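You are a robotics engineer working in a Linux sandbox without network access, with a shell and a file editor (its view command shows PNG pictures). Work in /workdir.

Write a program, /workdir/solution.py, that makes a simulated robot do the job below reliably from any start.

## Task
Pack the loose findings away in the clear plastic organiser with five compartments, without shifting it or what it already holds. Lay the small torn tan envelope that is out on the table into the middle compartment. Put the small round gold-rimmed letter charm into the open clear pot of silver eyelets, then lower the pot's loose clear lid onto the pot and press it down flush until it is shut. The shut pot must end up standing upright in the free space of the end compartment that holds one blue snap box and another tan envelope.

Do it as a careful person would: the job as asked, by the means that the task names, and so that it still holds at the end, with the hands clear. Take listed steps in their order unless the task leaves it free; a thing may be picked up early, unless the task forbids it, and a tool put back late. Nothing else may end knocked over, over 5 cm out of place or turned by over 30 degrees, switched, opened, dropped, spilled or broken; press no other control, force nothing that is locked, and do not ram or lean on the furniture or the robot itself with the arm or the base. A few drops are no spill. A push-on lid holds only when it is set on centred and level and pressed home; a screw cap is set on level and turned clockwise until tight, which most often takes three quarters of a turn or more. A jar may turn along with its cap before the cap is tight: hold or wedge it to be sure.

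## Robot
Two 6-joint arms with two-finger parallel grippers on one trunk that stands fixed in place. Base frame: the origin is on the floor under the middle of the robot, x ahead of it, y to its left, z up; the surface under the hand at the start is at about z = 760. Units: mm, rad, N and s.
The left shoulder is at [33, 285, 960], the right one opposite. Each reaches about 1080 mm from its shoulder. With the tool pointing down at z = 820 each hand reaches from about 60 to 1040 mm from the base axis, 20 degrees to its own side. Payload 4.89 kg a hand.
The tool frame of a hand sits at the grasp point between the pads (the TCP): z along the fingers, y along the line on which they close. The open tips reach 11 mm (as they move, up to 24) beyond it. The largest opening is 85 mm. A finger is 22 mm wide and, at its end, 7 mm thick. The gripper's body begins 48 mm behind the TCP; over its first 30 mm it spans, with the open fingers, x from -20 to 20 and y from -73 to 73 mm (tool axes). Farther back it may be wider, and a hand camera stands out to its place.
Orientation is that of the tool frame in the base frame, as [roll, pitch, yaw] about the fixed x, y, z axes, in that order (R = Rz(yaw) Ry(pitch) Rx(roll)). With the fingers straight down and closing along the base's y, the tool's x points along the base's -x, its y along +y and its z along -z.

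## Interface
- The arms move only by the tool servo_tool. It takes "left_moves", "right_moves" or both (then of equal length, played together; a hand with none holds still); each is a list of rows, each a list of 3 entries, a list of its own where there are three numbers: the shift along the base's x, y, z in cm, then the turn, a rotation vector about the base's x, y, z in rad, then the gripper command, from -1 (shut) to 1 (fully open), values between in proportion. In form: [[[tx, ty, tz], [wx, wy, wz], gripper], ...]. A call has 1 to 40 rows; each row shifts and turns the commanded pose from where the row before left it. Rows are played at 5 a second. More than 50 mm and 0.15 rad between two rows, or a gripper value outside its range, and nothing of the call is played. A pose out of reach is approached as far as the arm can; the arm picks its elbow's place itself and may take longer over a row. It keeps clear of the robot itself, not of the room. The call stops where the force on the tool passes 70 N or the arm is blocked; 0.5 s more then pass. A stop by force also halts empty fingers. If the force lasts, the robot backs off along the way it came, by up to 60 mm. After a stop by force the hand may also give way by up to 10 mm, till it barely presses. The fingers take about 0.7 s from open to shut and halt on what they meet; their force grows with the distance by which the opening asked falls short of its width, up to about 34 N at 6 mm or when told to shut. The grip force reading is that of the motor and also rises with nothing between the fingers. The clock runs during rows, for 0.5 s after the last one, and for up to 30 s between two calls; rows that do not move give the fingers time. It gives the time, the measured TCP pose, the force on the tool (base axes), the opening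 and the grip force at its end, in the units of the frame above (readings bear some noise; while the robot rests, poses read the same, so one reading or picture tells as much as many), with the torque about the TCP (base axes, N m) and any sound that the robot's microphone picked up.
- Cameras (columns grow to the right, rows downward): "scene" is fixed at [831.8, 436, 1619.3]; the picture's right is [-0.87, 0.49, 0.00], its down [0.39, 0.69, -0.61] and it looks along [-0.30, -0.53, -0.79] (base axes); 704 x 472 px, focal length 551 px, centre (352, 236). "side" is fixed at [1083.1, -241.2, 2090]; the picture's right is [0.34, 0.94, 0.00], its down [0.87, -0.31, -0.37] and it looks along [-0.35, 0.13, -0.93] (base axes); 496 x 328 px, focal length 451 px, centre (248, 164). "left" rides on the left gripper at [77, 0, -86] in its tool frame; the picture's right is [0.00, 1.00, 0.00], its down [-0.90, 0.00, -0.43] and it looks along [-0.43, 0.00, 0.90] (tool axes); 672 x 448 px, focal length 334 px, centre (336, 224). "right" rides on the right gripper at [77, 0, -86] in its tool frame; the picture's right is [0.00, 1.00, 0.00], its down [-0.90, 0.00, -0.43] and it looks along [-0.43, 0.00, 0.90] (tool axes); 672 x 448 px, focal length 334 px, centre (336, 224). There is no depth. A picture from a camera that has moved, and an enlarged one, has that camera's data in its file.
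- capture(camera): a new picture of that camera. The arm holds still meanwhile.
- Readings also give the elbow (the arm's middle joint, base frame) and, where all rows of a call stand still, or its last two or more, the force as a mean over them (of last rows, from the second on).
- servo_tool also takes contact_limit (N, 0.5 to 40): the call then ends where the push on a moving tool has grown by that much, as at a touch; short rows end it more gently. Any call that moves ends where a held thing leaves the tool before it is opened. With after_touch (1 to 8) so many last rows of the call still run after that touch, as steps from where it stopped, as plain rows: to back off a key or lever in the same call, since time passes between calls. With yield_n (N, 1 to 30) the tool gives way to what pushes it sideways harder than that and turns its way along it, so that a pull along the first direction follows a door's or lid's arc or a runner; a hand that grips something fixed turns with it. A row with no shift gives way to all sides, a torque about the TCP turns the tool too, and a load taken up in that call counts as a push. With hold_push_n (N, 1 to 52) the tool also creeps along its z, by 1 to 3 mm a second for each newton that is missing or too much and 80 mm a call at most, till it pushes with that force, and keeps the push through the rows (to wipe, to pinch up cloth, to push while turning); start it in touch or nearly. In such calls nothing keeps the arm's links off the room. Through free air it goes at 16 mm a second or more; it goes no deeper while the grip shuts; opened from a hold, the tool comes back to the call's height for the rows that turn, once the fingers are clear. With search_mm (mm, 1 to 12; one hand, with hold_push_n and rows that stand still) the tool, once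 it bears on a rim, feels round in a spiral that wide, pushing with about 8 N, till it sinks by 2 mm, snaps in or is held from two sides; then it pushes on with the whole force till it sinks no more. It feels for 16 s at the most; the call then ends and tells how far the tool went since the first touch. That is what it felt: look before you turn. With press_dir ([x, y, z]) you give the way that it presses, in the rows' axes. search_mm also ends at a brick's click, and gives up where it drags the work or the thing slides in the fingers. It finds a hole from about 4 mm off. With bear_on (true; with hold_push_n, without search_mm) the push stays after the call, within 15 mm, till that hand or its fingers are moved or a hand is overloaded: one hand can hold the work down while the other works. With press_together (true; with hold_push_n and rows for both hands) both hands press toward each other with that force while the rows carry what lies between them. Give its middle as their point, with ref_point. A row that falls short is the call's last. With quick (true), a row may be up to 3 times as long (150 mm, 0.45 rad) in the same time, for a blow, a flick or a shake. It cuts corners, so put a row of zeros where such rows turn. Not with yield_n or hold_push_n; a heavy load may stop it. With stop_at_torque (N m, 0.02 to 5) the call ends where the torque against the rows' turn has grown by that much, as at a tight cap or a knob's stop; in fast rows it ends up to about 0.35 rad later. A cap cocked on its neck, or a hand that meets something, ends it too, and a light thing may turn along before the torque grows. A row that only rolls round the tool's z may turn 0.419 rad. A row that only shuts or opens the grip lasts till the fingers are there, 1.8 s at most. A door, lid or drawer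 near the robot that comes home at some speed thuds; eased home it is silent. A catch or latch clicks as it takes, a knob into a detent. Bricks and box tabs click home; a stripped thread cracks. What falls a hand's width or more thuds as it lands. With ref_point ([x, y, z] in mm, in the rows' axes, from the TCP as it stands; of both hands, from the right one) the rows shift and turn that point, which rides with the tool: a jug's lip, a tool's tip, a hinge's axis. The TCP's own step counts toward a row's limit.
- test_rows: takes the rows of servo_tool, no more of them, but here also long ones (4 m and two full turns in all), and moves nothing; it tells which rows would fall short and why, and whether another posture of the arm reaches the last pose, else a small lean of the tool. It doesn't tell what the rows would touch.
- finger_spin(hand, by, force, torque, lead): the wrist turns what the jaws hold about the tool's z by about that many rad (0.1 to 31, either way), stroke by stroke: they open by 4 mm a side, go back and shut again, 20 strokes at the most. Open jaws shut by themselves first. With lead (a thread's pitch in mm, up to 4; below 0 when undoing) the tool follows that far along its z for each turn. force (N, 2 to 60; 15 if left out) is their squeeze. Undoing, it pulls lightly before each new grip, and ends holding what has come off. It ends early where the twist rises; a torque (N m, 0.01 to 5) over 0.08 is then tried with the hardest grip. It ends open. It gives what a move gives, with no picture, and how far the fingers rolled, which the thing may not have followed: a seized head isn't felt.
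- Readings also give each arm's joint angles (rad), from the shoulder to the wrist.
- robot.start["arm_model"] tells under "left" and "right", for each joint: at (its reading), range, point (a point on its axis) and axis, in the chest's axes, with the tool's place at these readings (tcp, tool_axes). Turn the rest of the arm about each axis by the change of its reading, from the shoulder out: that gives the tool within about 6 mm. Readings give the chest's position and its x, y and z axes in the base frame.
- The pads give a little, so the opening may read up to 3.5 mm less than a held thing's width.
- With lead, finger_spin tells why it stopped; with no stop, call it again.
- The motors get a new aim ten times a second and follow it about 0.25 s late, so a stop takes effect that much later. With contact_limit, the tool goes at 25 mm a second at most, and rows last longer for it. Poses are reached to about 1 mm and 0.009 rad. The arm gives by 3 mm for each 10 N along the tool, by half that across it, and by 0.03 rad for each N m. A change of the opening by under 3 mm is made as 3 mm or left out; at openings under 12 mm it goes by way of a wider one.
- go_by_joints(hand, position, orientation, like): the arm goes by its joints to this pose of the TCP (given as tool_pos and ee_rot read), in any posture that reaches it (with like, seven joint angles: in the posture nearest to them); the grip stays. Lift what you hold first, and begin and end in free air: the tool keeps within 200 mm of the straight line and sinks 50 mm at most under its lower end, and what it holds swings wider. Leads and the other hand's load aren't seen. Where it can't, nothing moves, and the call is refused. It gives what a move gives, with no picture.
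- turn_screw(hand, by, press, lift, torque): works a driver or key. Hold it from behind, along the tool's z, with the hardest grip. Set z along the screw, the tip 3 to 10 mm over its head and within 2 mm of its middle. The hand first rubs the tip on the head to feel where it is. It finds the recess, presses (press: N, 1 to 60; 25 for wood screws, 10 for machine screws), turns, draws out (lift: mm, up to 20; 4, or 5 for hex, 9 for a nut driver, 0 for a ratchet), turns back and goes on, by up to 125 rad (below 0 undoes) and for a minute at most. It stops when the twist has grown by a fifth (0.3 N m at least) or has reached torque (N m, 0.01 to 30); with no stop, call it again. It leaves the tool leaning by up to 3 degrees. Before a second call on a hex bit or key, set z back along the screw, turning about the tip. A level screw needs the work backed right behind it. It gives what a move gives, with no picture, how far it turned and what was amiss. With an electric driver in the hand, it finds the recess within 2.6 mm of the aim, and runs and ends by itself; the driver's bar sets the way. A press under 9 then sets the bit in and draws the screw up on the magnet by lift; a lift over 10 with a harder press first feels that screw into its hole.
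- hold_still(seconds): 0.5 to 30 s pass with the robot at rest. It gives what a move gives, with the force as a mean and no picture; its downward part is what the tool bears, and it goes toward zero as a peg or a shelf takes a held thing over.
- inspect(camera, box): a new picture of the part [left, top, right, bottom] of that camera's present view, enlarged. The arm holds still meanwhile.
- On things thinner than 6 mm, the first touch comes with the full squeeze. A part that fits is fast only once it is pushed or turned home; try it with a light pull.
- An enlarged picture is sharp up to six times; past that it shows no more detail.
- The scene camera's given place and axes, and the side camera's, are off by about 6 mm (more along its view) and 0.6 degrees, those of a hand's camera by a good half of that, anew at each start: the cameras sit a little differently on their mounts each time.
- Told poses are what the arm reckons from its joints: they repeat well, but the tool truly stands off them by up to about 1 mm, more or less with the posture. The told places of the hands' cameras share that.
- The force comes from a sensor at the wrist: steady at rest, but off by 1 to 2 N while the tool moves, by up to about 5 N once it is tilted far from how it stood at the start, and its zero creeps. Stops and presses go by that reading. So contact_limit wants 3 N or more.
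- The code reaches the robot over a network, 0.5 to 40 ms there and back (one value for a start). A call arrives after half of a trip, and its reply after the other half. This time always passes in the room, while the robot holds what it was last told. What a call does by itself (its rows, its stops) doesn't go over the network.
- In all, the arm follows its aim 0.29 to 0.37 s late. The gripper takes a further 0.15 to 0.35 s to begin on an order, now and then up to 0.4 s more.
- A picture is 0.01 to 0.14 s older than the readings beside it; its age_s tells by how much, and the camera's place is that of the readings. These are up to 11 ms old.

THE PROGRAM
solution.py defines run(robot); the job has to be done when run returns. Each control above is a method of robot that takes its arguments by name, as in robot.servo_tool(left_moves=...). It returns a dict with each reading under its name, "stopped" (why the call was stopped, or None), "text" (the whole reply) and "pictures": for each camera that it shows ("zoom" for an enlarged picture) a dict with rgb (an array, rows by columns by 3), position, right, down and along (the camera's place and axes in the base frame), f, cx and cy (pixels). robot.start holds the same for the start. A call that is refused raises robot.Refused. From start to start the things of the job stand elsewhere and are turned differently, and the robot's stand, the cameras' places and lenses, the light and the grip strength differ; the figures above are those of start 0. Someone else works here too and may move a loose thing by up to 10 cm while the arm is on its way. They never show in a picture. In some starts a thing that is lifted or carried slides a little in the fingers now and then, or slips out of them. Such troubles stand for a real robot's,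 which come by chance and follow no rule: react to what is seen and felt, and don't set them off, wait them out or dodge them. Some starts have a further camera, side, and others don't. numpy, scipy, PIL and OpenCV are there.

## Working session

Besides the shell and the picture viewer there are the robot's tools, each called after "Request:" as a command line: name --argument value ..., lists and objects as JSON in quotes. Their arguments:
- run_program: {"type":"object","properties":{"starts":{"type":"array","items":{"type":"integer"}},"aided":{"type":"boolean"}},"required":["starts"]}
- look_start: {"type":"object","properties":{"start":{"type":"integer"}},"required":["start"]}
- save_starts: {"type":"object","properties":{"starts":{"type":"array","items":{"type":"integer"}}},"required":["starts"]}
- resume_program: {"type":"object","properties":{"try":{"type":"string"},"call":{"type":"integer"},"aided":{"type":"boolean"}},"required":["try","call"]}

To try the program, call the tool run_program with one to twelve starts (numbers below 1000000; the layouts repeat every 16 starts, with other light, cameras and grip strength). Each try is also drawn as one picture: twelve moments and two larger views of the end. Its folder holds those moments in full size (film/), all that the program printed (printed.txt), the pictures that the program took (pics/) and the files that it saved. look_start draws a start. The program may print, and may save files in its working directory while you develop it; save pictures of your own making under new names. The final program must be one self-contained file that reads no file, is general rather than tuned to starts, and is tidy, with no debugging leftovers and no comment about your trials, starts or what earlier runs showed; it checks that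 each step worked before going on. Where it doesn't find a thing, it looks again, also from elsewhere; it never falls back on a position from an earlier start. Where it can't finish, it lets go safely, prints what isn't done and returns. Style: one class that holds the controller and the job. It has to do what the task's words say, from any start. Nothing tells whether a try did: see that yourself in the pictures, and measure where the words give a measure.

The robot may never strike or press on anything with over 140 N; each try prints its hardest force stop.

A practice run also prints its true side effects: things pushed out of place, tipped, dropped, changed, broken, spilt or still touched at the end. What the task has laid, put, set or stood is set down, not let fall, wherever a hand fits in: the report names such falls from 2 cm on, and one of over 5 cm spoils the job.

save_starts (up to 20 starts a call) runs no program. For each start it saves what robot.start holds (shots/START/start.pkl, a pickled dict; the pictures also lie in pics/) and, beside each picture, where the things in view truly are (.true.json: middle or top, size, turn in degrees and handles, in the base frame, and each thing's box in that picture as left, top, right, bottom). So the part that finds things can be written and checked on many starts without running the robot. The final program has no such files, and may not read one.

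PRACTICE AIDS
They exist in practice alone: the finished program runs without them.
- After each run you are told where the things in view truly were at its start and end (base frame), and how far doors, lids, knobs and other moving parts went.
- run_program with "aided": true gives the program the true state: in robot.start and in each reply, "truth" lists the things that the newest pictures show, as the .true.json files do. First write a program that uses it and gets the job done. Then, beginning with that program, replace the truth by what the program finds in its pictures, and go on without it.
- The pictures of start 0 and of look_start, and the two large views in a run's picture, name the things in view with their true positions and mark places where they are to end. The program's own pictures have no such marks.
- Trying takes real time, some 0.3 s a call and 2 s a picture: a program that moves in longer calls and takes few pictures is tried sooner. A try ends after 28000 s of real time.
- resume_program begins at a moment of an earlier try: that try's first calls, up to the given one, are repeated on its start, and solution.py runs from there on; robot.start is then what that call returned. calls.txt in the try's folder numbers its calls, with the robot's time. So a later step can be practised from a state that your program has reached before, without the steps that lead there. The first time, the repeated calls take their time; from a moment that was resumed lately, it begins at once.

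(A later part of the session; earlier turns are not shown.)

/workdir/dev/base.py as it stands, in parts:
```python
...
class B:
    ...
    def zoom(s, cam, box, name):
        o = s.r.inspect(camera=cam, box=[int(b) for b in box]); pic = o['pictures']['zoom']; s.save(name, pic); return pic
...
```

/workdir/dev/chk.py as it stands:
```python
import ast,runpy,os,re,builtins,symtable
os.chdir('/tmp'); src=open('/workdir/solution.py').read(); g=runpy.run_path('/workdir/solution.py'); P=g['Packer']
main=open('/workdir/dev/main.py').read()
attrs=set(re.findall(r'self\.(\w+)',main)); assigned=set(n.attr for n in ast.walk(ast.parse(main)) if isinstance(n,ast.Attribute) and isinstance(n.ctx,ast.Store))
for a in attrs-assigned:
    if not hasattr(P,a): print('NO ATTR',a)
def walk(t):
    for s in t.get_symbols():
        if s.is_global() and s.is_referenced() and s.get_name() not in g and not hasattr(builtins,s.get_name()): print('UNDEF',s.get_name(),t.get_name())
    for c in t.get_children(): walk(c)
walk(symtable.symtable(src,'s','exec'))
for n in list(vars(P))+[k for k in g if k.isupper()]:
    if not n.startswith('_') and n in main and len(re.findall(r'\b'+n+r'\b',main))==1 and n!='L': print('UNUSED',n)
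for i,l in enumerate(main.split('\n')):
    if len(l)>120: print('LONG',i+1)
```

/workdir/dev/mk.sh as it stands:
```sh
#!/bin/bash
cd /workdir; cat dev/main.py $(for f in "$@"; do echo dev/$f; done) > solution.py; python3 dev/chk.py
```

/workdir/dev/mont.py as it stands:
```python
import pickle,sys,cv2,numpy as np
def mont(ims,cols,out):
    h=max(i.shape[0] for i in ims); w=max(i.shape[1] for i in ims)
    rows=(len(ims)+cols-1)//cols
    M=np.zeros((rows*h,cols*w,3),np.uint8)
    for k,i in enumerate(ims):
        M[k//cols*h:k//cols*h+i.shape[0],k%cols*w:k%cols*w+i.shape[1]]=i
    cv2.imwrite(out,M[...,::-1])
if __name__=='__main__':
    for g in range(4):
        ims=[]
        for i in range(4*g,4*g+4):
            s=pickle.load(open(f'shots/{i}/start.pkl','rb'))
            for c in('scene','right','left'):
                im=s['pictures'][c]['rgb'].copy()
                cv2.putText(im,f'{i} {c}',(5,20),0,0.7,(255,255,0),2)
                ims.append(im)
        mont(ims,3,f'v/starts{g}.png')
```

Request:
run_program --starts '[0,11,12,13]' --aided true

```text
start 0: the program ran to its end; ended at 145 s after 75 calls; force stops 0; side effects: none; picture: runs/059_start0/film.png
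truly, at the start (base frame, mm): torn envelope middle [640.0, 207.0, 765.0], turned -179.0 degrees; organiser third bay top [848.0, 49.0, 762.0], turned -90.0 degrees; letter charm middle [665.0, -416.0, 761.0], turned 137.0 degrees; eyelet pot middle [651.0, -109.0, 773.0], turned 40.0 degrees; organiser fifth bay top [848.0, -59.0, 762.0], turned -90.0 degrees; setting mat middle [830.0, -285.0, 761.0], turned -89.0 degrees; gem jar lid middle [779.0, 103.0, 782.0], turned -90.0 degrees; brass button middle [786.0, 175.0, 774.0], turned -70.0 degrees; navy button middle [787.0, 161.0, 774.0], turned -70.0 degrees; eyelet pot lid middle [653.0, -30.0, 762.0], turned -90.0 degrees; purple gem jar middle [792.0, 103.0, 782.0], turned -90.0 degrees
truly, at the end (base frame, mm): torn envelope middle [836.0, 48.0, 769.0], turned -89.0 degrees; organiser third bay top [848.0, 49.0, 762.0], turned -90.0 degrees; letter charm middle [665.0, -416.0, 761.0], turned 137.0 degrees; eyelet pot middle [651.0, -109.0, 773.0], turned 40.0 degrees; organiser fifth bay top [848.0, -59.0, 762.0], turned -90.0 degrees
truly, parts that move: yellow setter grip slides from 0 (shut) to 40 (open) mm: -0 at the start, -0 to -0 on the way, -0 at the end; teal setter grip slides from 0 (shut) to 40 (open) mm: -0 at the start, -0 to -0 on the way, -0 at the end
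env: the fingers missed the envelope
in bay 18.2 False 7.7 [1.3, 0.4, 0.9]
True

start 11: the program ran to its end; ended at 122 s after 56 calls; force stops 0; side effects: none; picture: runs/059_start11/film.png
truly, at the start (base frame, mm): torn envelope middle [460.0, 310.0, 765.0], turned 64.0 degrees; organiser third bay top [798.0, 149.0, 762.0], turned -90.0 degrees; letter charm middle [687.0, 39.0, 761.0], turned 151.0 degrees; eyelet pot middle [478.0, 116.0, 773.0], turned 30.0 degrees; organiser fifth bay top [798.0, 41.0, 762.0], turned -90.0 degrees; eyelet pot lid middle [603.0, 70.0, 762.0], turned -90.0 degrees; setting mat middle [780.0, -185.0, 761.0], turned -89.0 degrees; pewter flower snap box middle [805.0, 38.0, 773.0], turned -90.0 degrees; gold star snap box middle [757.0, 95.0, 773.0], turned -91.0 degrees; brass button middle [736.0, 275.0, 774.0], turned -70.0 degrees; navy button middle [737.0, 261.0, 774.0], turned -70.0 degrees; gem jar lid middle [729.0, 203.0, 782.0], turned -90.0 degrees; green button middle [749.0, 282.0, 774.0], turned -70.0 degrees; moonstone envelope middle [849.0, 39.0, 777.0], turned -90.0 degrees; maroon button middle [760.0, 281.0, 774.0], turned -70.0 degrees; purple gem jar middle [742.0, 203.0, 782.0], turned -90.0 degrees
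truly, at the end (base frame, mm): torn envelope middle [782.0, 149.0, 769.0], turned 90.0 degrees; organiser third bay top [798.0, 149.0, 762.0], turned -90.0 degrees; letter charm middle [687.0, 39.0, 761.0], turned 151.0 degrees; eyelet pot middle [478.0, 116.0, 773.0], turned 30.0 degrees; organiser fifth bay top [798.0, 41.0, 762.0], turned -90.0 degrees
truly, parts that move: teal setter grip slides from 0 (shut) to 40 (open) mm: -0 at the start, -0 to -0 on the way, -0 at the end; yellow setter grip slides from 0 (shut) to 40 (open) mm: -0 at the start, -0 to -0 on the way, -0 at the end; organiser lid turns from 0 (shut) to 144 (open) degrees: 144.1 at the start, 144.1 to 144.1 on the way, 144.1 at the end; red setter grip slides from 0 (shut) to 40 (open) mm: -0 at the start, -0 to -0 on the way, -0 at the end
in bay 18.0 False 8.3 [0.1, 0.1, 0.9]
True

start 12: the program ran to its end; ended at 121 s after 58 calls; force stops 0; side effects: none; picture: runs/059_start12/film.png
truly, at the start (base frame, mm): torn envelope middle [570.0, 227.0, 765.0], turned -16.0 degrees; organiser third bay top [798.0, 99.0, 762.0], turned -90.0 degrees; letter charm middle [545.0, 11.0, 761.0], turned 77.0 degrees; eyelet pot middle [506.0, 113.0, 773.0], turned -39.0 degrees; organiser fifth bay top [798.0, -9.0, 762.0], turned -90.0 degrees; setting mat middle [780.0, -235.0, 761.0], turned -89.0 degrees; press lever middle [851.0, 590.0, 902.0], turned to -48.0 degrees (shut -48.0, open 1.0); eyelet pot lid middle [603.0, 20.0, 762.0], turned -90.0 degrees; pewter flower snap box middle [805.0, -12.0, 773.0], turned -90.0 degrees; gold star snap box middle [757.0, 45.0, 773.0], turned -91.0 degrees; moonstone envelope middle [849.0, -11.0, 777.0], turned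 -90.0 degrees; bronze flower snap box middle [833.0, 45.0, 773.0], turned -90.0 degrees; black star snap box middle [863.0, 45.0, 790.0], turned -90.0 degrees; brass button middle [736.0, 225.0, 774.0], turned -70.0 degrees; maroon button middle [760.0, 231.0, 774.0], turned -70.0 degrees; tan leather blank middle [935.0, -175.0, 761.0], turned -77.0 degrees
truly, at the end (base frame, mm): torn envelope middle [785.0, 97.0, 769.0], turned -89.0 degrees; organiser third bay top [798.0, 99.0, 762.0], turned -90.0 degrees; letter charm middle [545.0, 11.0, 761.0], turned 77.0 degrees; eyelet pot middle [506.0, 113.0, 773.0], turned -39.0 degrees; organiser fifth bay top [798.0, -9.0, 762.0], turned -90.0 degrees
truly, parts that move: press lever turns from -48 (shut) to 1 (open) degrees: -48 at the start, -48 to -48 on the way, -48 at the end; yellow setter grip slides from 0 (shut) to 40 (open) mm: -0 at the start, -0 to -0 on the way, -0 at the end; teal setter grip slides from 0 (shut) to 40 (open) mm: -0 at the start, -0 to -0 on the way, -0 at the end; red setter grip slides from 0 (shut) to 40 (open) mm: -0 at the start, -0 to -0 on the way, -0 at the end; organiser lid turns from 0 (shut) to 144 (open) degrees: 144.1 at the start, 144.1 to 144.1 on the way, 144.1 at the end
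in bay 17.6 False 8.4 [0.3, 0.2, 0.1]
True

start 13: the program ran to its end; ended at 126 s after 56 calls; force stops 0; side effects: none; picture: runs/059_start13/film.png
truly, at the start (base frame, mm): torn envelope middle [476.0, -11.0, 765.0], turned 38.0 degrees; organiser third bay top [798.0, 99.0, 762.0], turned -90.0 degrees; letter charm middle [613.0, -314.0, 761.0], turned -83.0 degrees; eyelet pot middle [490.0, -186.0, 773.0], turned 70.0 degrees; organiser fifth bay top [798.0, -9.0, 762.0], turned -90.0 degrees; gem jar lid middle [729.0, 153.0, 782.0], turned -90.0 degrees; purple gem jar middle [742.0, 153.0, 782.0], turned -90.0 degrees; green button middle [749.0, 232.0, 774.0], turned -70.0 degrees; maroon button middle [760.0, 231.0, 774.0], turned -70.0 degrees; cream button middle [761.0, 212.0, 774.0], turned -70.0 degrees; topaz gem jar middle [762.0, 153.0, 782.0], turned -90.0 degrees; brad box middle [750.0, 212.0, 767.0], turned -90.0 degrees; black button middle [771.0, 231.0, 773.0], turned -70.0 degrees; amber gem jar middle [782.0, 153.0, 782.0], turned -90.0 degrees; eyelet pot lid middle [603.0, 20.0, 762.0], turned -90.0 degrees; eyelet dish middle [800.0, -430.0, 772.0], turned -90.0 degrees
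truly, at the end (base frame, mm): torn envelope middle [784.0, 103.0, 768.0], turned 90.0 degrees; organiser third bay top [798.0, 99.0, 762.0], turned -90.0 degrees; letter charm middle [613.0, -314.0, 761.0], turned -83.0 degrees; eyelet pot middle [490.0, -186.0, 773.0], turned 70.0 degrees; organiser fifth bay top [798.0, -9.0, 762.0], turned -90.0 degrees
truly, parts that move: yellow setter grip slides from 0 (shut) to 40 (open) mm: -0 at the start, -0 to -0 on the way, -0 at the end; teal setter grip slides from 0 (shut) to 40 (open) mm: -0 at the start, -0 to -0 on the way, -0 at the end; red setter grip slides from 0 (shut) to 40 (open) mm: -0 at the start, -0 to -0 on the way, -0 at the end; organiser lid turns from 0 (shut) to 144 (open) degrees: 144.1 at the start, 144.1 to 144.1 on the way, 144.1 at the end
in bay 16.8 False 8.4 [0.4, 0.0, 0.5]
True
```

```bash
cd /workdir && ls runs/059_start0/pics | grep png | tr '\n' ' '; cat runs/059_start0/calls.txt | sed -n 32,70p | tr '\n' ';'; cat dev/show.py
```

```text
000_left.png 000_right.png 000_scene.png 000_side.png 003_zoom.png 004_zoom.png 007_zoom.png 008_zoom.png 012_zoom.png 013_zoom.png 015_zoom.png 016_zoom.png 021_zoom.png 024_zoom.png 026_zoom.png 029_zoom.png 032_zoom.png 034_zoom.png 037_zoom.png 039_zoom.png 042_zoom.png 044_zoom.png 045_zoom.png 048_zoom.png 049_zoom.png 064_zoom.png 066_zoom.png 069_zoom.png 070_zoom.png 084_zoom.png 092_zoom.png 32 72.0 s inspect;33 76.2 s servo_tool;34 76.2 s inspect;35 77.4 s servo_tool;36 77.4 s inspect;37 77.5 s inspect;38 81.6 s servo_tool;39 81.6 s inspect;40 81.7 s inspect;41 84.6 s servo_tool;42 86.3 s servo_tool;43 87.6 s servo_tool;44 90.6 s servo_tool;45 92.7 s servo_tool;46 93.8 s servo_tool;47 95.5 s servo_tool;48 96.9 s servo_tool;49 98.6 s servo_tool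;50 100.1 s servo_tool;51 101.3 s servo_tool;52 101.4 s inspect;53 102.8 s servo_tool;54 102.8 s inspect;55 104.1 s servo_tool;56 104.2 s inspect;57 104.3 s inspect;58 106.9 s servo_tool;59 108.4 s servo_tool;60 109.7 s servo_tool;61 112.8 s servo_tool;62 114.6 s servo_tool;63 115.7 s servo_tool;64 117.3 s servo_tool;65 119.2 s servo_tool;66 120.5 s servo_tool;67 123.9 s servo_tool;68 123.9 s inspect;69 127.5 s servo_tool;70 128.9 s servo_tool;import sys,pickle,cv2,numpy as np
sys.path.insert(0,'dev')
from mont import mont
# usage: show.py out cols scale files...
out,cols,sc=sys.argv[1],int(sys.argv[2]),float(sys.argv[3])
ims=[]
for f in sys.argv[4:]:
    im=pickle.load(open(f,'rb'))['rgb'] if f.endswith('.pkl') else cv2.imread(f)[...,::-1]
    im=cv2.resize(np.ascontiguousarray(im),None,fx=sc,fy=sc,interpolation=cv2.INTER_AREA if sc<1 else cv2.INTER_CUBIC)
    cv2.putText(im,'/'.join(f.split('/')[-3:])[-34:].replace('pics/',''),(3,12),0,0.4,(255,255,0),1)
    ims.append(im)
mont(ims,cols,out)
```

```bash
cd /workdir && P=runs/059_start0/pics; python3 dev/show.py /tmp/a.png 3 0.5 $P/048_zoom.png $P/049_zoom.png $P/064_zoom.png $P/066_zoom.png $P/070_zoom.png $P/092_zoom.png
```

```text
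(no output)
```

View /tmp/a.png

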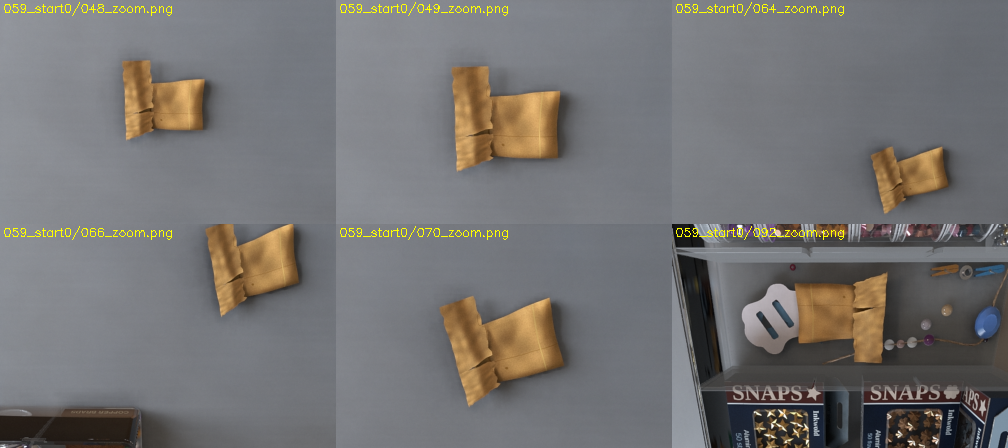

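```bash
cd /workdir && dev/mk.sh && cmp solution.py dev/m9.py
```

```text
(no output)
```

Request:
run_program --starts '[146,147,148,149,150,151,152,153,154,155,156,157]'

```text
start 146: the program ran to its end; ended at 299 s after 175 calls; force stops 0; side effects: none; picture: runs/060_start146/film.png
truly, at the start (base frame, mm): torn envelope middle [482.0, 39.0, 765.0], turned 165.0 degrees; organiser third bay top [748.0, 49.0, 762.0], turned -90.0 degrees; letter charm middle [437.0, -176.0, 761.0], turned 97.0 degrees; eyelet pot middle [415.0, -224.0, 773.0], turned 90.0 degrees; organiser fifth bay top [748.0, -59.0, 762.0], turned -90.0 degrees; gem jar lid middle [679.0, 103.0, 782.0], turned -90.0 degrees; purple gem jar middle [692.0, 103.0, 782.0], turned -90.0 degrees; navy button middle [687.0, 161.0, 774.0], turned -70.0 degrees; brass button middle [686.0, 175.0, 774.0], turned -70.0 degrees; topaz gem jar middle [712.0, 103.0, 782.0], turned -90.0 degrees; green button middle [699.0, 182.0, 774.0], turned -70.0 degrees; cream button middle [711.0, 162.0, 774.0], turned -70.0 degrees; maroon button middle [710.0, 182.0, 774.0], turned -70.0 degrees; brad box middle [699.0, 162.0, 767.0], turned -90.0 degrees; amber gem jar middle [732.0, 103.0, 782.0], turned -90.0 degrees; black button middle [721.0, 182.0, 773.0], turned -70.0 degrees
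truly, at the end (base frame, mm): torn envelope middle [731.0, 49.0, 769.0], turned 89.0 degrees; organiser third bay top [748.0, 49.0, 762.0], turned -90.0 degrees; letter charm middle [695.0, -58.0, 776.0], turned 164.0 degrees; eyelet pot middle [696.0, -59.0, 775.0], turned 87.0 degrees; organiser fifth bay top [748.0, -59.0, 762.0], turned -90.0 degrees; press lever middle [801.0, 540.0, 902.0], turned to -48.0 degrees (shut -48.0, open 1.0)
truly, parts that move: press lever turns from -48 (shut) to 1 (open) degrees: -48 at the start, -48 to -48 on the way, -48 at the end; bead scale tare button slides from 0 (shut) to 2 (open) mm: -0 at the start, -0 to -0 on the way, -0 at the end; yellow setter grip slides from 0 (shut) to 40 (open) mm: -0 at the start, -0 to -0 on the way, -0 at the end; organiser lid turns from 0 (shut) to 144 (open) degrees: 144.1 at the start, 144.1 to 144.1 on the way, 144.1 at the end; red setter grip slides from 0 (shut) to 40 (open) mm: -0 at the start, -0 to -0 on the way, -0 at the end; teal setter grip slides from 0 (shut) to 40 (open) mm: -0 at the start, -0 to -0 on the way, -0 at the end
put the charm into the pot: the charm slipped out of the fingers
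All is packed.

start 147: the program ran to its end; ended at 309 s after 172 calls; force stops 0; side effects: none; picture: runs/060_start147/film.png
truly, at the start (base frame, mm): torn envelope middle [685.0, 340.0, 765.0], turned -30.0 degrees; organiser third bay top [798.0, 149.0, 762.0], turned -90.0 degrees; letter charm middle [590.0, -232.0, 761.0], turned 22.0 degrees; eyelet pot middle [498.0, 41.0, 773.0], turned -109.0 degrees; organiser fifth bay top [798.0, 41.0, 762.0], turned -90.0 degrees; setting mat middle [780.0, -185.0, 761.0], turned -89.0 degrees; brass button middle [736.0, 275.0, 774.0], turned -70.0 degrees; green button middle [749.0, 282.0, 774.0], turned -70.0 degrees; navy button middle [737.0, 261.0, 774.0], turned -70.0 degrees; maroon button middle [760.0, 281.0, 774.0], turned -70.0 degrees; black button middle [771.0, 281.0, 773.0], turned -70.0 degrees; cream button middle [761.0, 262.0, 774.0], turned -70.0 degrees; brad box middle [750.0, 262.0, 767.0], turned -90.0 degrees; eyelet pot lid middle [603.0, 70.0, 762.0], turned -90.0 degrees; gem jar lid middle [729.0, 203.0, 782.0], turned -90.0 degrees; purple gem jar middle [742.0, 203.0, 782.0], turned -90.0 degrees
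truly, at the end (base frame, mm): torn envelope middle [786.0, 148.0, 769.0], turned -89.0 degrees; organiser third bay top [798.0, 149.0, 762.0], turned -90.0 degrees; letter charm middle [747.0, 43.0, 776.0], turned 42.0 degrees; eyelet pot middle [745.0, 41.0, 775.0], turned -111.0 degrees; organiser fifth bay top [798.0, 41.0, 762.0], turned -90.0 degrees
truly, parts that move: teal setter grip slides from 0 (shut) to 40 (open) mm: -0 at the start, -0 to -0 on the way, -0 at the end; yellow setter grip slides from 0 (shut) to 40 (open) mm: -0 at the start, -0 to -0 on the way, -0 at the end; organiser lid turns from 0 (shut) to 144 (open) degrees: 144.1 at the start, 144.1 to 144.1 on the way, 144.1 at the end; red setter grip slides from 0 (shut) to 40 (open) mm: -0 at the start, -0 to -0 on the way, -0 at the end
All is packed.

start 148: the program ran to its end; ended at 331 s after 197 calls; force stops 0; side effects: none; picture: runs/060_start148/film.png
truly, at the start (base frame, mm): torn envelope middle [543.0, 198.0, 765.0], turned -150.0 degrees; organiser third bay top [748.0, 99.0, 762.0], turned -90.0 degrees; letter charm middle [610.0, -116.0, 761.0], turned 41.0 degrees; eyelet pot middle [535.0, -336.0, 773.0], turned 47.0 degrees; organiser fifth bay top [748.0, -9.0, 762.0], turned -90.0 degrees; gem jar lid middle [679.0, 153.0, 782.0], turned -90.0 degrees; eyelet pot lid middle [553.0, 20.0, 762.0], turned -90.0 degrees; purple gem jar middle [692.0, 153.0, 782.0], turned -90.0 degrees; topaz gem jar middle [712.0, 153.0, 782.0], turned -90.0 degrees; navy button middle [687.0, 211.0, 774.0], turned -70.0 degrees; brass button middle [686.0, 225.0, 774.0], turned -70.0 degrees; ribbon slide middle [707.0, 98.0, 763.0], turned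 -90.0 degrees; gold star snap box middle [707.0, 45.0, 773.0], turned -91.0 degrees; amber gem jar middle [732.0, 153.0, 782.0], turned -90.0 degrees; cream button middle [711.0, 212.0, 774.0], turned -70.0 degrees; brad box middle [700.0, 212.0, 767.0], turned -90.0 degrees
truly, at the end (base frame, mm): torn envelope middle [736.0, 98.0, 769.0], turned -90.0 degrees; organiser third bay top [748.0, 99.0, 762.0], turned -90.0 degrees; letter charm middle [694.0, -11.0, 776.0], turned 59.0 degrees; eyelet pot middle [696.0, -9.0, 775.0], turned 45.0 degrees; organiser fifth bay top [748.0, -9.0, 762.0], turned -90.0 degrees
truly, parts that move: yellow setter grip slides from 0 (shut) to 40 (open) mm: -0 at the start, -0 to -0 on the way, -0 at the end; organiser lid turns from 0 (shut) to 144 (open) degrees: 144.1 at the start, 144.1 to 144.1 on the way, 144.1 at the end; teal setter grip slides from 0 (shut) to 40 (open) mm: -0 at the start, -0 to -0 on the way, -0 at the end; bead scale tare button slides from 0 (shut) to 2 (open) mm: -0 at the start, -0 to -0 on the way, -0 at the end
put the charm into the pot: the fingers missed the charm
All is packed.

start 149: the program ran to its end; ended at 335 s after 183 calls; force stops 0; side effects: none; picture: runs/060_start149/film.png
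truly, at the start (base frame, mm): torn envelope middle [508.0, -14.0, 765.0], turned -141.0 degrees; organiser third bay top [798.0, 49.0, 762.0], turned -90.0 degrees; letter charm middle [483.0, -156.0, 761.0], turned 131.0 degrees; eyelet pot middle [656.0, -310.0, 773.0], turned 14.0 degrees; organiser fifth bay top [798.0, -59.0, 762.0], turned -90.0 degrees; gem jar lid middle [729.0, 103.0, 782.0], turned -90.0 degrees; brass button middle [736.0, 175.0, 774.0], turned -70.0 degrees; purple gem jar middle [742.0, 103.0, 782.0], turned -90.0 degrees; eyelet dish middle [800.0, -480.0, 772.0], turned -90.0 degrees; maroon button middle [760.0, 181.0, 774.0], turned -70.0 degrees; brad box middle [749.0, 162.0, 767.0], turned -90.0 degrees; eyelet pot lid middle [603.0, -30.0, 762.0], turned -90.0 degrees; cream button middle [761.0, 162.0, 774.0], turned -70.0 degrees; setting mat middle [780.0, -285.0, 761.0], turned -89.0 degrees; topaz gem jar middle [762.0, 103.0, 782.0], turned -90.0 degrees; black button middle [771.0, 181.0, 773.0], turned -70.0 degrees
truly, at the end (base frame, mm): torn envelope middle [785.0, 49.0, 769.0], turned -89.0 degrees; organiser third bay top [798.0, 49.0, 762.0], turned -90.0 degrees; letter charm middle [742.0, -61.0, 776.0], turned 138.0 degrees; eyelet pot middle [745.0, -58.0, 775.0], turned 16.0 degrees; organiser fifth bay top [798.0, -59.0, 762.0], turned -90.0 degrees
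truly, parts that move: yellow setter grip slides from 0 (shut) to 40 (open) mm: -0 at the start, -0 to -0 on the way, -0 at the end; organiser lid turns from 0 (shut) to 144 (open) degrees: 144.1 at the start, 144.1 to 144.1 on the way, 144.1 at the end; red setter grip slides from 0 (shut) to 40 (open) mm: -0 at the start, -0 to -0 on the way, -0 at the end; teal setter grip slides from 0 (shut) to 40 (open) mm: -0 at the start, -0 to -0 on the way, -0 at the end
lay the envelope into the middle compartment: the envelope slipped out of the fingers
All is packed.

start 150: the program ran to its end; ended at 369 s after 222 calls; force stops 0; side effects: none; picture: runs/060_start150/film.png
truly, at the start (base frame, mm): torn envelope middle [511.0, -13.0, 765.0], turned 55.0 degrees; organiser third bay top [798.0, 49.0, 762.0], turned -90.0 degrees; letter charm middle [540.0, -158.0, 761.0], turned -100.0 degrees; eyelet pot middle [508.0, -216.0, 773.0], turned 123.0 degrees; organiser fifth bay top [798.0, -59.0, 762.0], turned -90.0 degrees; setting mat middle [780.0, -285.0, 761.0], turned -89.0 degrees; green button middle [749.0, 182.0, 774.0], turned -70.0 degrees; gem jar lid middle [729.0, 103.0, 782.0], turned -90.0 degrees; maroon button middle [760.0, 181.0, 774.0], turned -70.0 degrees; cream button middle [761.0, 162.0, 774.0], turned -70.0 degrees; purple gem jar middle [742.0, 103.0, 782.0], turned -90.0 degrees; brad box middle [749.0, 162.0, 767.0], turned -90.0 degrees; black button middle [771.0, 181.0, 773.0], turned -70.0 degrees; topaz gem jar middle [762.0, 103.0, 782.0], turned -90.0 degrees; amber gem jar middle [782.0, 103.0, 782.0], turned -90.0 degrees; eyelet dish middle [800.0, -480.0, 772.0], turned -90.0 degrees
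truly, at the end (base frame, mm): torn envelope middle [781.0, 50.0, 769.0], turned 89.0 degrees; organiser third bay top [798.0, 49.0, 762.0], turned -90.0 degrees; letter charm middle [746.0, -60.0, 776.0], turned -92.0 degrees; eyelet pot middle [745.0, -58.0, 775.0], turned 122.0 degrees; organiser fifth bay top [798.0, -59.0, 762.0], turned -90.0 degrees
truly, parts that move: yellow setter grip slides from 0 (shut) to 40 (open) mm: -0 at the start, -0 to -0 on the way, -0 at the end; organiser lid turns from 0 (shut) to 144 (open) degrees: 144.1 at the start, 144.1 to 144.1 on the way, 144.1 at the end; red setter grip slides from 0 (shut) to 40 (open) mm: -0 at the start, -0 to -0 on the way, -0 at the end; teal setter grip slides from 0 (shut) to 40 (open) mm: -0 at the start, -0 to -0 on the way, -0 at the end
shut the pot: the pot is nowhere to be seen
All is packed.

start 151: the program ran to its end; ended at 394 s after 227 calls; force stops 0; side effects: none; picture: runs/060_start151/film.png
truly, at the start (base frame, mm): torn envelope middle [661.0, 336.0, 765.0], turned -26.0 degrees; organiser third bay top [798.0, 99.0, 762.0], turned -90.0 degrees; letter charm middle [639.0, -279.0, 761.0], turned -29.0 degrees; eyelet pot middle [452.0, 35.0, 773.0], turned -31.0 degrees; organiser fifth bay top [798.0, -9.0, 762.0], turned -90.0 degrees; gem jar lid middle [729.0, 153.0, 782.0], turned -90.0 degrees; eyelet pot lid middle [603.0, 20.0, 762.0], turned -90.0 degrees; purple gem jar middle [742.0, 153.0, 782.0], turned -90.0 degrees; maroon button middle [760.0, 231.0, 774.0], turned -70.0 degrees; brad box middle [750.0, 212.0, 767.0], turned -90.0 degrees; cream button middle [761.0, 212.0, 774.0], turned -70.0 degrees; setting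 mat middle [780.0, -235.0, 761.0], turned -89.0 degrees; topaz gem jar middle [762.0, 153.0, 782.0], turned -90.0 degrees; black button middle [771.0, 231.0, 773.0], turned -70.0 degrees; amber gem jar middle [782.0, 153.0, 782.0], turned -90.0 degrees; ribbon slide middle [757.0, 98.0, 763.0], turned -90.0 degrees
truly, at the end (base frame, mm): torn envelope middle [786.0, 97.0, 769.0], turned -89.0 degrees; organiser third bay top [798.0, 99.0, 762.0], turned -90.0 degrees; letter charm middle [751.0, -11.0, 776.0], turned -30.0 degrees; eyelet pot middle [753.0, -13.0, 775.0], turned -32.0 degrees; organiser fifth bay top [797.0, -9.0, 762.0], turned -90.0 degrees
truly, parts that move: yellow setter grip slides from 0 (shut) to 40 (open) mm: -0 at the start, -0 to -0 on the way, -0 at the end; teal setter grip slides from 0 (shut) to 40 (open) mm: -0 at the start, -0 to -0 on the way, -0 at the end; red setter grip slides from 0 (shut) to 40 (open) mm: -0 at the start, -0 to -0 on the way, -0 at the end; organiser lid turns from 0 (shut) to 144 (open) degrees: 144.1 at the start, 144.1 to 144.1 on the way, 144.1 at the end; press lever turns from -48 (shut) to 1 (open) degrees: -48 at the start, -48 to -48 on the way, -48 at the end
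lay the envelope into the middle compartment: the fingers missed the envelope
shut the pot: the lid lay askew on the pot
All is packed.

start 152: the program ran to its end; ended at 318 s after 171 calls; force stops 0; side effects: none; picture: runs/060_start152/film.png
truly, at the start (base frame, mm): torn envelope middle [529.0, 208.0, 765.0], turned 44.0 degrees; organiser third bay top [848.0, 99.0, 762.0], turned -90.0 degrees; letter charm middle [518.0, -346.0, 761.0], turned -103.0 degrees; eyelet pot middle [504.0, -19.0, 773.0], turned -177.0 degrees; organiser fifth bay top [848.0, -9.0, 762.0], turned -90.0 degrees; setting mat middle [830.0, -235.0, 761.0], turned -89.0 degrees; eyelet pot lid middle [653.0, 20.0, 762.0], turned -90.0 degrees; gem jar lid middle [779.0, 153.0, 782.0], turned -90.0 degrees; eyelet dish middle [850.0, -430.0, 772.0], turned -90.0 degrees; brass button middle [786.0, 225.0, 774.0], turned -70.0 degrees; purple gem jar middle [792.0, 153.0, 782.0], turned -90.0 degrees; brad box middle [800.0, 212.0, 767.0], turned -90.0 degrees
truly, at the end (base frame, mm): torn envelope middle [832.0, 101.0, 770.0], turned 92.0 degrees; organiser third bay top [848.0, 99.0, 762.0], turned -90.0 degrees; letter charm middle [797.0, -8.0, 776.0], turned -107.0 degrees; eyelet pot middle [795.0, -9.0, 775.0], turned -180.0 degrees; organiser fifth bay top [848.0, -9.0, 762.0], turned -90.0 degrees
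truly, parts that move: teal setter grip slides from 0 (shut) to 40 (open) mm: -0 at the start, -0 to -0 on the way, -0 at the end; yellow setter grip slides from 0 (shut) to 40 (open) mm: -0 at the start, -0 to -0 on the way, -0 at the end; organiser lid turns from 0 (shut) to 144 (open) degrees: 144.1 at the start, 144.1 to 144.1 on the way, 144.1 at the end
All is packed.

start 153: the program ran to its end; ended at 318 s after 170 calls; force stops 0; side effects: none; picture: runs/060_start153/film.png
truly, at the start (base frame, mm): torn envelope middle [476.0, 288.0, 765.0], turned 126.0 degrees; organiser third bay top [748.0, 49.0, 762.0], turned -90.0 degrees; letter charm middle [670.0, -426.0, 761.0], turned -4.0 degrees; eyelet pot middle [444.0, -255.0, 773.0], turned -60.0 degrees; organiser fifth bay top [748.0, -59.0, 762.0], turned -90.0 degrees; gem jar lid middle [679.0, 103.0, 782.0], turned -90.0 degrees; brass button middle [686.0, 175.0, 774.0], turned -70.0 degrees; navy button middle [687.0, 161.0, 774.0], turned -70.0 degrees; purple gem jar middle [692.0, 103.0, 782.0], turned -90.0 degrees; green button middle [699.0, 182.0, 774.0], turned -70.0 degrees; maroon button middle [710.0, 182.0, 774.0], turned -70.0 degrees; cream button middle [711.0, 162.0, 774.0], turned -70.0 degrees; topaz gem jar middle [712.0, 103.0, 782.0], turned -90.0 degrees; black button middle [721.0, 182.0, 773.0], turned -70.0 degrees; brad box middle [699.0, 162.0, 767.0], turned -90.0 degrees; amber gem jar middle [732.0, 103.0, 782.0], turned -90.0 degrees
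truly, at the end (base frame, mm): torn envelope middle [731.0, 49.0, 769.0], turned 89.0 degrees; organiser third bay top [748.0, 49.0, 762.0], turned -90.0 degrees; letter charm middle [695.0, -57.0, 776.0], turned 2.0 degrees; eyelet pot middle [695.0, -59.0, 775.0], turned -61.0 degrees; organiser fifth bay top [748.0, -59.0, 762.0], turned -90.0 degrees; press lever middle [801.0, 540.0, 902.0], turned to -48.0 degrees (shut -48.0, open 1.0)
truly, parts that move: press lever turns from -48 (shut) to 1 (open) degrees: -48 at the start, -48 to -48 on the way, -48 at the end; yellow setter grip slides from 0 (shut) to 40 (open) mm: -0 at the start, -0 to -0 on the way, -0 at the end; organiser lid turns from 0 (shut) to 144 (open) degrees: 144.1 at the start, 144.1 to 144.1 on the way, 144.1 at the end; red setter grip slides from 0 (shut) to 40 (open) mm: -0 at the start, -0 to -0 on the way, -0 at the end; teal setter grip slides from 0 (shut) to 40 (open) mm: -0 at the start, -0 to -0 on the way, -0 at the end; bead scale tare button slides from 0 (shut) to 2 (open) mm: -0 at the start, -0 to -0 on the way, -0 at the end
All is packed.

start 154: the program ran to its end; ended at 311 s after 170 calls; force stops 0; side effects: none; picture: runs/060_start154/film.png
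truly, at the start (base frame, mm): torn envelope middle [600.0, 350.0, 765.0], turned -121.0 degrees; organiser third bay top [848.0, 99.0, 762.0], turned -90.0 degrees; letter charm middle [815.0, -83.0, 761.0], turned -112.0 degrees; eyelet pot middle [589.0, -313.0, 773.0], turned -18.0 degrees; organiser fifth bay top [848.0, -9.0, 762.0], turned -90.0 degrees; gem jar lid middle [779.0, 153.0, 782.0], turned -90.0 degrees; brass button middle [786.0, 225.0, 774.0], turned -70.0 degrees; navy button middle [787.0, 211.0, 774.0], turned -70.0 degrees; eyelet pot lid middle [653.0, 20.0, 762.0], turned -90.0 degrees; purple gem jar middle [792.0, 153.0, 782.0], turned -90.0 degrees; green button middle [799.0, 232.0, 774.0], turned -70.0 degrees; brad box middle [800.0, 212.0, 767.0], turned -90.0 degrees; maroon button middle [810.0, 231.0, 774.0], turned -70.0 degrees; cream button middle [811.0, 212.0, 774.0], turned -70.0 degrees; topaz gem jar middle [812.0, 153.0, 782.0], turned -90.0 degrees; black button middle [821.0, 231.0, 773.0], turned -70.0 degrees
truly, at the end (base frame, mm): torn envelope middle [836.0, 98.0, 769.0], turned -89.0 degrees; organiser third bay top [848.0, 99.0, 762.0], turned -90.0 degrees; letter charm middle [790.0, -10.0, 776.0], turned -105.0 degrees; eyelet pot middle [795.0, -10.0, 775.0], turned -19.0 degrees; organiser fifth bay top [848.0, -9.0, 762.0], turned -90.0 degrees
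truly, parts that move: teal setter grip slides from 0 (shut) to 40 (open) mm: -0 at the start, -0 to -0 on the way, -0 at the end; yellow setter grip slides from 0 (shut) to 40 (open) mm: -0 at the start, -0 to -0 on the way, -0 at the end; organiser lid turns from 0 (shut) to 144 (open) degrees: 144.1 at the start, 144.1 to 144.1 on the way, 144.1 at the end; bead scale tare button slides from 0 (shut) to 2 (open) mm: -0 at the start, -0 to -0 on the way, -0 at the end
All is packed.

start 155: the program ran to its end; ended at 309 s after 173 calls; force stops 0; side effects: none; picture: runs/060_start155/film.png
truly, at the start (base frame, mm): torn envelope middle [460.0, 310.0, 765.0], turned 64.0 degrees; organiser third bay top [798.0, 149.0, 762.0], turned -90.0 degrees; letter charm middle [687.0, 39.0, 761.0], turned 151.0 degrees; eyelet pot middle [478.0, 116.0, 773.0], turned 30.0 degrees; organiser fifth bay top [798.0, 41.0, 762.0], turned -90.0 degrees; setting mat middle [780.0, -185.0, 761.0], turned -89.0 degrees; eyelet pot lid middle [603.0, 70.0, 762.0], turned -90.0 degrees; maroon button middle [760.0, 281.0, 774.0], turned -70.0 degrees; eyelet dish middle [800.0, -380.0, 772.0], turned -90.0 degrees; gem jar lid middle [729.0, 203.0, 782.0], turned -90.0 degrees; cream button middle [761.0, 262.0, 774.0], turned -70.0 degrees; brad box middle [750.0, 262.0, 767.0], turned -90.0 degrees; purple gem jar middle [742.0, 203.0, 782.0], turned -90.0 degrees; pewter flower snap box middle [805.0, 38.0, 773.0], turned -90.0 degrees; topaz gem jar middle [762.0, 203.0, 782.0], turned -90.0 degrees; amber gem jar middle [782.0, 203.0, 782.0], turned -90.0 degrees
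truly, at the end (base frame, mm): torn envelope middle [781.0, 150.0, 769.0], turned 88.0 degrees; organiser third bay top [798.0, 149.0, 762.0], turned -90.0 degrees; letter charm middle [741.0, 38.0, 776.0], turned 164.0 degrees; eyelet pot middle [746.0, 40.0, 775.0], turned 28.0 degrees; organiser fifth bay top [798.0, 41.0, 762.0], turned -90.0 degrees
truly, parts that move: teal setter grip slides from 0 (shut) to 40 (open) mm: -0 at the start, -0 to -0 on the way, -0 at the end; yellow setter grip slides from 0 (shut) to 40 (open) mm: -0 at the start, -0 to -0 on the way, -0 at the end; organiser lid turns from 0 (shut) to 144 (open) degrees: 144.1 at the start, 144.1 to 144.1 on the way, 144.1 at the end; red setter grip slides from 0 (shut) to 40 (open) mm: -0 at the start, -0 to -0 on the way, -0 at the end
All is packed.

start 156: the program ran to its end; ended at 396 s after 234 calls; force stops 0; side effects: none; picture: runs/060_start156/film.png
truly, at the start (base frame, mm): torn envelope middle [570.0, 227.0, 765.0], turned -16.0 degrees; organiser third bay top [798.0, 99.0, 762.0], turned -90.0 degrees; letter charm middle [545.0, 11.0, 761.0], turned 77.0 degrees; eyelet pot middle [506.0, 113.0, 773.0], turned -39.0 degrees; organiser fifth bay top [798.0, -9.0, 762.0], turned -90.0 degrees; brass button middle [736.0, 225.0, 774.0], turned -70.0 degrees; green button middle [749.0, 232.0, 774.0], turned -70.0 degrees; maroon button middle [760.0, 232.0, 774.0], turned -70.0 degrees; black button middle [771.0, 232.0, 773.0], turned -70.0 degrees; cream button middle [761.0, 212.0, 774.0], turned -70.0 degrees; brad box middle [749.0, 212.0, 767.0], turned -90.0 degrees; gem jar lid middle [729.0, 153.0, 782.0], turned -90.0 degrees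; purple gem jar middle [742.0, 153.0, 782.0], turned -90.0 degrees; topaz gem jar middle [762.0, 153.0, 782.0], turned -90.0 degrees; press lever middle [851.0, 590.0, 902.0], turned to -48.0 degrees (shut -48.0, open 1.0); amber gem jar middle [782.0, 153.0, 782.0], turned -90.0 degrees
truly, at the end (base frame, mm): torn envelope middle [785.0, 98.0, 769.0], turned -89.0 degrees; organiser third bay top [798.0, 99.0, 762.0], turned -90.0 degrees; letter charm middle [745.0, -8.0, 776.0], turned 83.0 degrees; eyelet pot middle [746.0, -9.0, 775.0], turned -41.0 degrees; organiser fifth bay top [798.0, -9.0, 762.0], turned -90.0 degrees
truly, parts that move: press lever turns from -48 (shut) to 1 (open) degrees: -48 at the start, -48 to -48 on the way, -48 at the end; yellow setter grip slides from 0 (shut) to 40 (open) mm: -0 at the start, -0 to -0 on the way, -0 at the end; teal setter grip slides from 0 (shut) to 40 (open) mm: -0 at the start, -0 to -0 on the way, -0 at the end; red setter grip slides from 0 (shut) to 40 (open) mm: -0 at the start, -0 to -0 on the way, -0 at the end; organiser lid turns from 0 (shut) to 144 (open) degrees: 144.1 at the start, 144.1 to 144.1 on the way, 144.1 at the end
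stand the pot in the end compartment: the lid came off the pot
All is packed.

start 157: the program ran to its end; ended at 349 s after 200 calls; force stops 0; side effects: none; picture: runs/060_start157/film.png
truly, at the start (base frame, mm): torn envelope middle [476.0, -11.0, 765.0], turned 38.0 degrees; organiser third bay top [798.0, 99.0, 762.0], turned -90.0 degrees; letter charm middle [613.0, -314.0, 761.0], turned -83.0 degrees; eyelet pot middle [490.0, -186.0, 773.0], turned 70.0 degrees; organiser fifth bay top [798.0, -9.0, 762.0], turned -90.0 degrees; eyelet pot lid middle [603.0, 20.0, 762.0], turned -90.0 degrees; eyelet dish middle [800.0, -430.0, 772.0], turned -90.0 degrees; setting mat middle [780.0, -235.0, 761.0], turned -89.0 degrees; gem jar lid middle [729.0, 153.0, 782.0], turned -90.0 degrees; purple gem jar middle [742.0, 153.0, 782.0], turned -90.0 degrees; gold star snap box middle [757.0, 45.0, 773.0], turned -91.0 degrees; topaz gem jar middle [762.0, 153.0, 782.0], turned -90.0 degrees; navy button middle [737.0, 211.0, 774.0], turned -70.0 degrees; ribbon slide middle [757.0, 98.0, 763.0], turned -90.0 degrees; brass button middle [736.0, 225.0, 774.0], turned -70.0 degrees; amber gem jar middle [782.0, 153.0, 782.0], turned -90.0 degrees
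truly, at the end (base frame, mm): torn envelope middle [781.0, 98.0, 769.0], turned 89.0 degrees; organiser third bay top [798.0, 99.0, 762.0], turned -90.0 degrees; letter charm middle [746.0, -13.0, 776.0], turned -80.0 degrees; eyelet pot middle [747.0, -9.0, 775.0], turned 66.0 degrees; organiser fifth bay top [798.0, -9.0, 762.0], turned -90.0 degrees
truly, parts that move: yellow setter grip slides from 0 (shut) to 40 (open) mm: -0 at the start, -0 to -0 on the way, -0 at the end; teal setter grip slides from 0 (shut) to 40 (open) mm: -0 at the start, -0 to -0 on the way, -0 at the end; red setter grip slides from 0 (shut) to 40 (open) mm: -0 at the start, -0 to -0 on the way, -0 at the end; organiser lid turns from 0 (shut) to 144 (open) degrees: 144.1 at the start, 144.1 to 144.1 on the way, 144.1 at the end
lay the envelope into the middle compartment: the fingers missed the envelope
All is packed.
```

```bash
cd /workdir; for s in 151 156 150; do echo $s; ls runs/060_start$s/pics | grep png | tail -42 | sed 's/_zoom.png//' | tr '\n' ' '; echo; done; tail -42 runs/060_start151/calls.txt | tr '\n' ';' | sed 's/servo_tool/s/g; s/inspect/I/g'; P=runs/060_start151/pics; python3 dev/show.py /tmp/a.png 3 0.62 $(ls $P/*zoom.png | tail -9)
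```

```text
151
099 101 104 106 108 111 113 114 116 117 120 121 123 124 138 143 144 147 148 151 152 154 155 168 169 178 179 194 195 197 198 211 212 221 222 231 233 235 236 247 250 258 
156
133 136 137 140 141 143 144 157 158 167 168 172 174 176 177 188 195 197 199 201 203 205 207 209 210 213 214 217 218 220 221 225 226 228 229 238 240 242 243 254 257 265 
150
107 108 121 124 125 131 132 136 137 139 140 143 144 157 159 160 162 165 167 169 171 173 180 182 183 185 186 188 190 203 205 206 208 217 218 227 229 231 232 243 246 253 
186 326.4 s s;187 327.6 s s;188 329.3 s s;189 330.7 s s;190 332.0 s s;191 332.1 s I;192 332.2 s I;193 338.0 s s;194 340.1 s s;195 342.6 s s;196 345.7 s s;197 346.9 s s;198 348.0 s s;199 351.1 s s;200 351.1 s I;201 354.4 s s;202 354.4 s I;203 357.1 s s;204 357.1 s I;205 357.2 s I;206 359.7 s s;207 361.4 s s;208 362.5 s s;209 364.9 s s;210 366.6 s s;211 368.3 s s;212 369.4 s s;213 372.4 s s;214 373.9 s s;215 373.9 s I;216 376.8 s s;217 378.9 s s;218 378.9 s I;219 380.6 s s;220 381.7 s s;221 382.7 s s;222 384.4 s s;223 385.7 s s;224 386.9 s s;225 387.0 s I;226 389.3 s s;227 393.8 s s;
```

View /tmp/a.png

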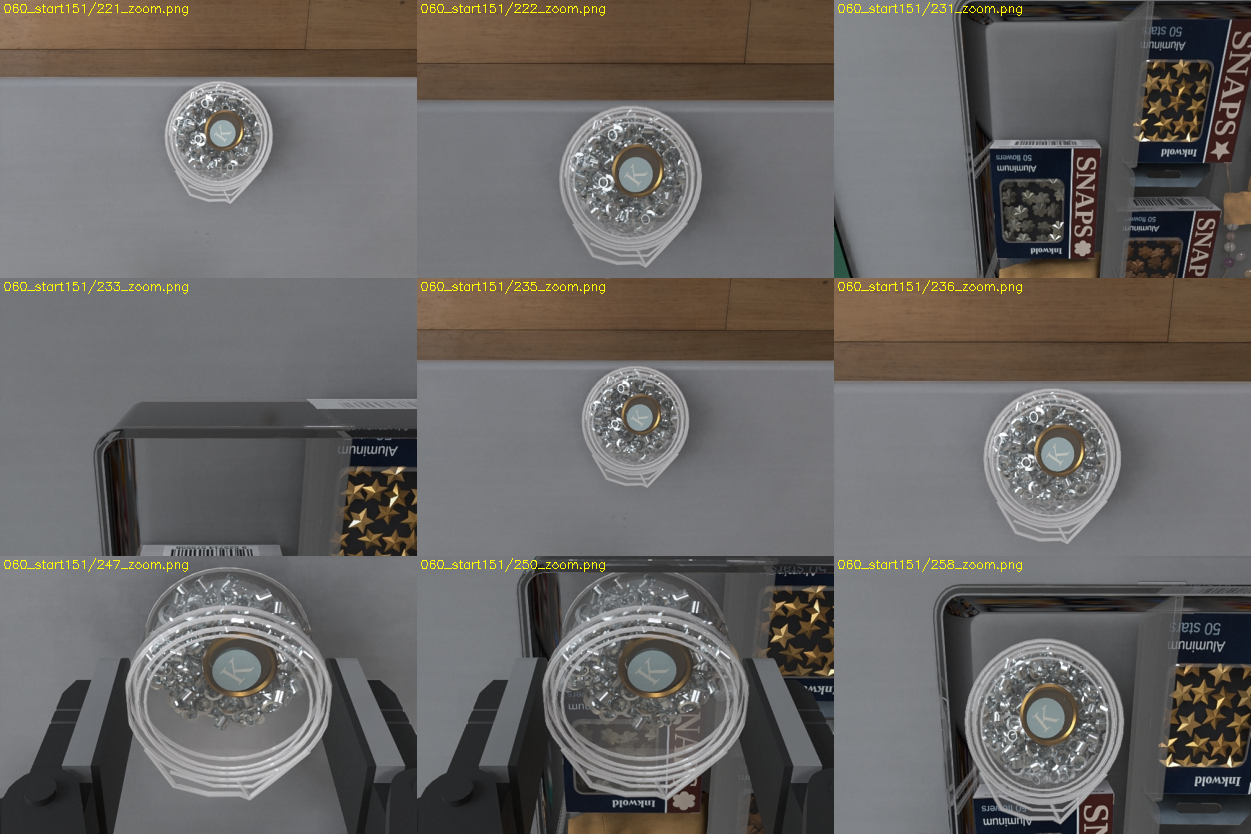

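```bash
cd /workdir && cat > dev/boxshift.py <<'E'
import sys,json,glob,cv2,numpy as np
sys.path.insert(0,'dev')
from mont import mont
def load(f):
    j=json.load(open(f[:-4]+'.json')); j=j.get('camera',j) if isinstance(j.get('camera'),dict) else j
    return j,cv2.imread(f)[...,::-1]
def plan(f,c,z,half=(60,45),s=5):
    j,im=load(f); R=np.stack([j['right'],j['down'],j['along']],1)
    g=np.stack(np.meshgrid(np.arange(-half[0],half[0],1/s)+c[0],np.arange(-half[1],half[1],1/s)+c[1],indexing='ij'),-1)
    p=(np.dstack([g,np.full(g.shape[:2],z)])-j['position'])@R
    px=(p[...,:2]/p[...,2:]*j['f']+[j['cx']-.5,j['cy']-.5]).astype(np.float32)
    o=cv2.remap(np.ascontiguousarray(im),px,None,cv2.INTER_LINEAR)
    for k in range(0,o.shape[0],10*s): o[k,:25]=(255,255,0)
    return o
ims=[]
for a in sys.argv[1:]:
    d,x,y=a.split(','); F=sorted(glob.glob(f'runs/{d}/pics/*zoom.png'))
    ims+=[plan(F[-7],(float(x)-25,float(y)+15),783.4),plan(F[-1],(float(x)-25,float(y)+15),783.4)]
mont(ims,4,'/tmp/a.png')
E
cat runs/060_start151/pics/258_zoom.json | head -c 600; python3 dev/boxshift.py 060_start151,798,-9 060_start157,798,-9
```

```text
{"position": [737.5, -8.7, 950.3], "right": [0.0048, 1.0, -0.0033], "down": [0.904, -0.0029, 0.4276], "along": [0.4276, -0.0051, -0.904], "f": 813.0, "cx": 333.6, "cy": 545.4, "age_s": 0.024}
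```

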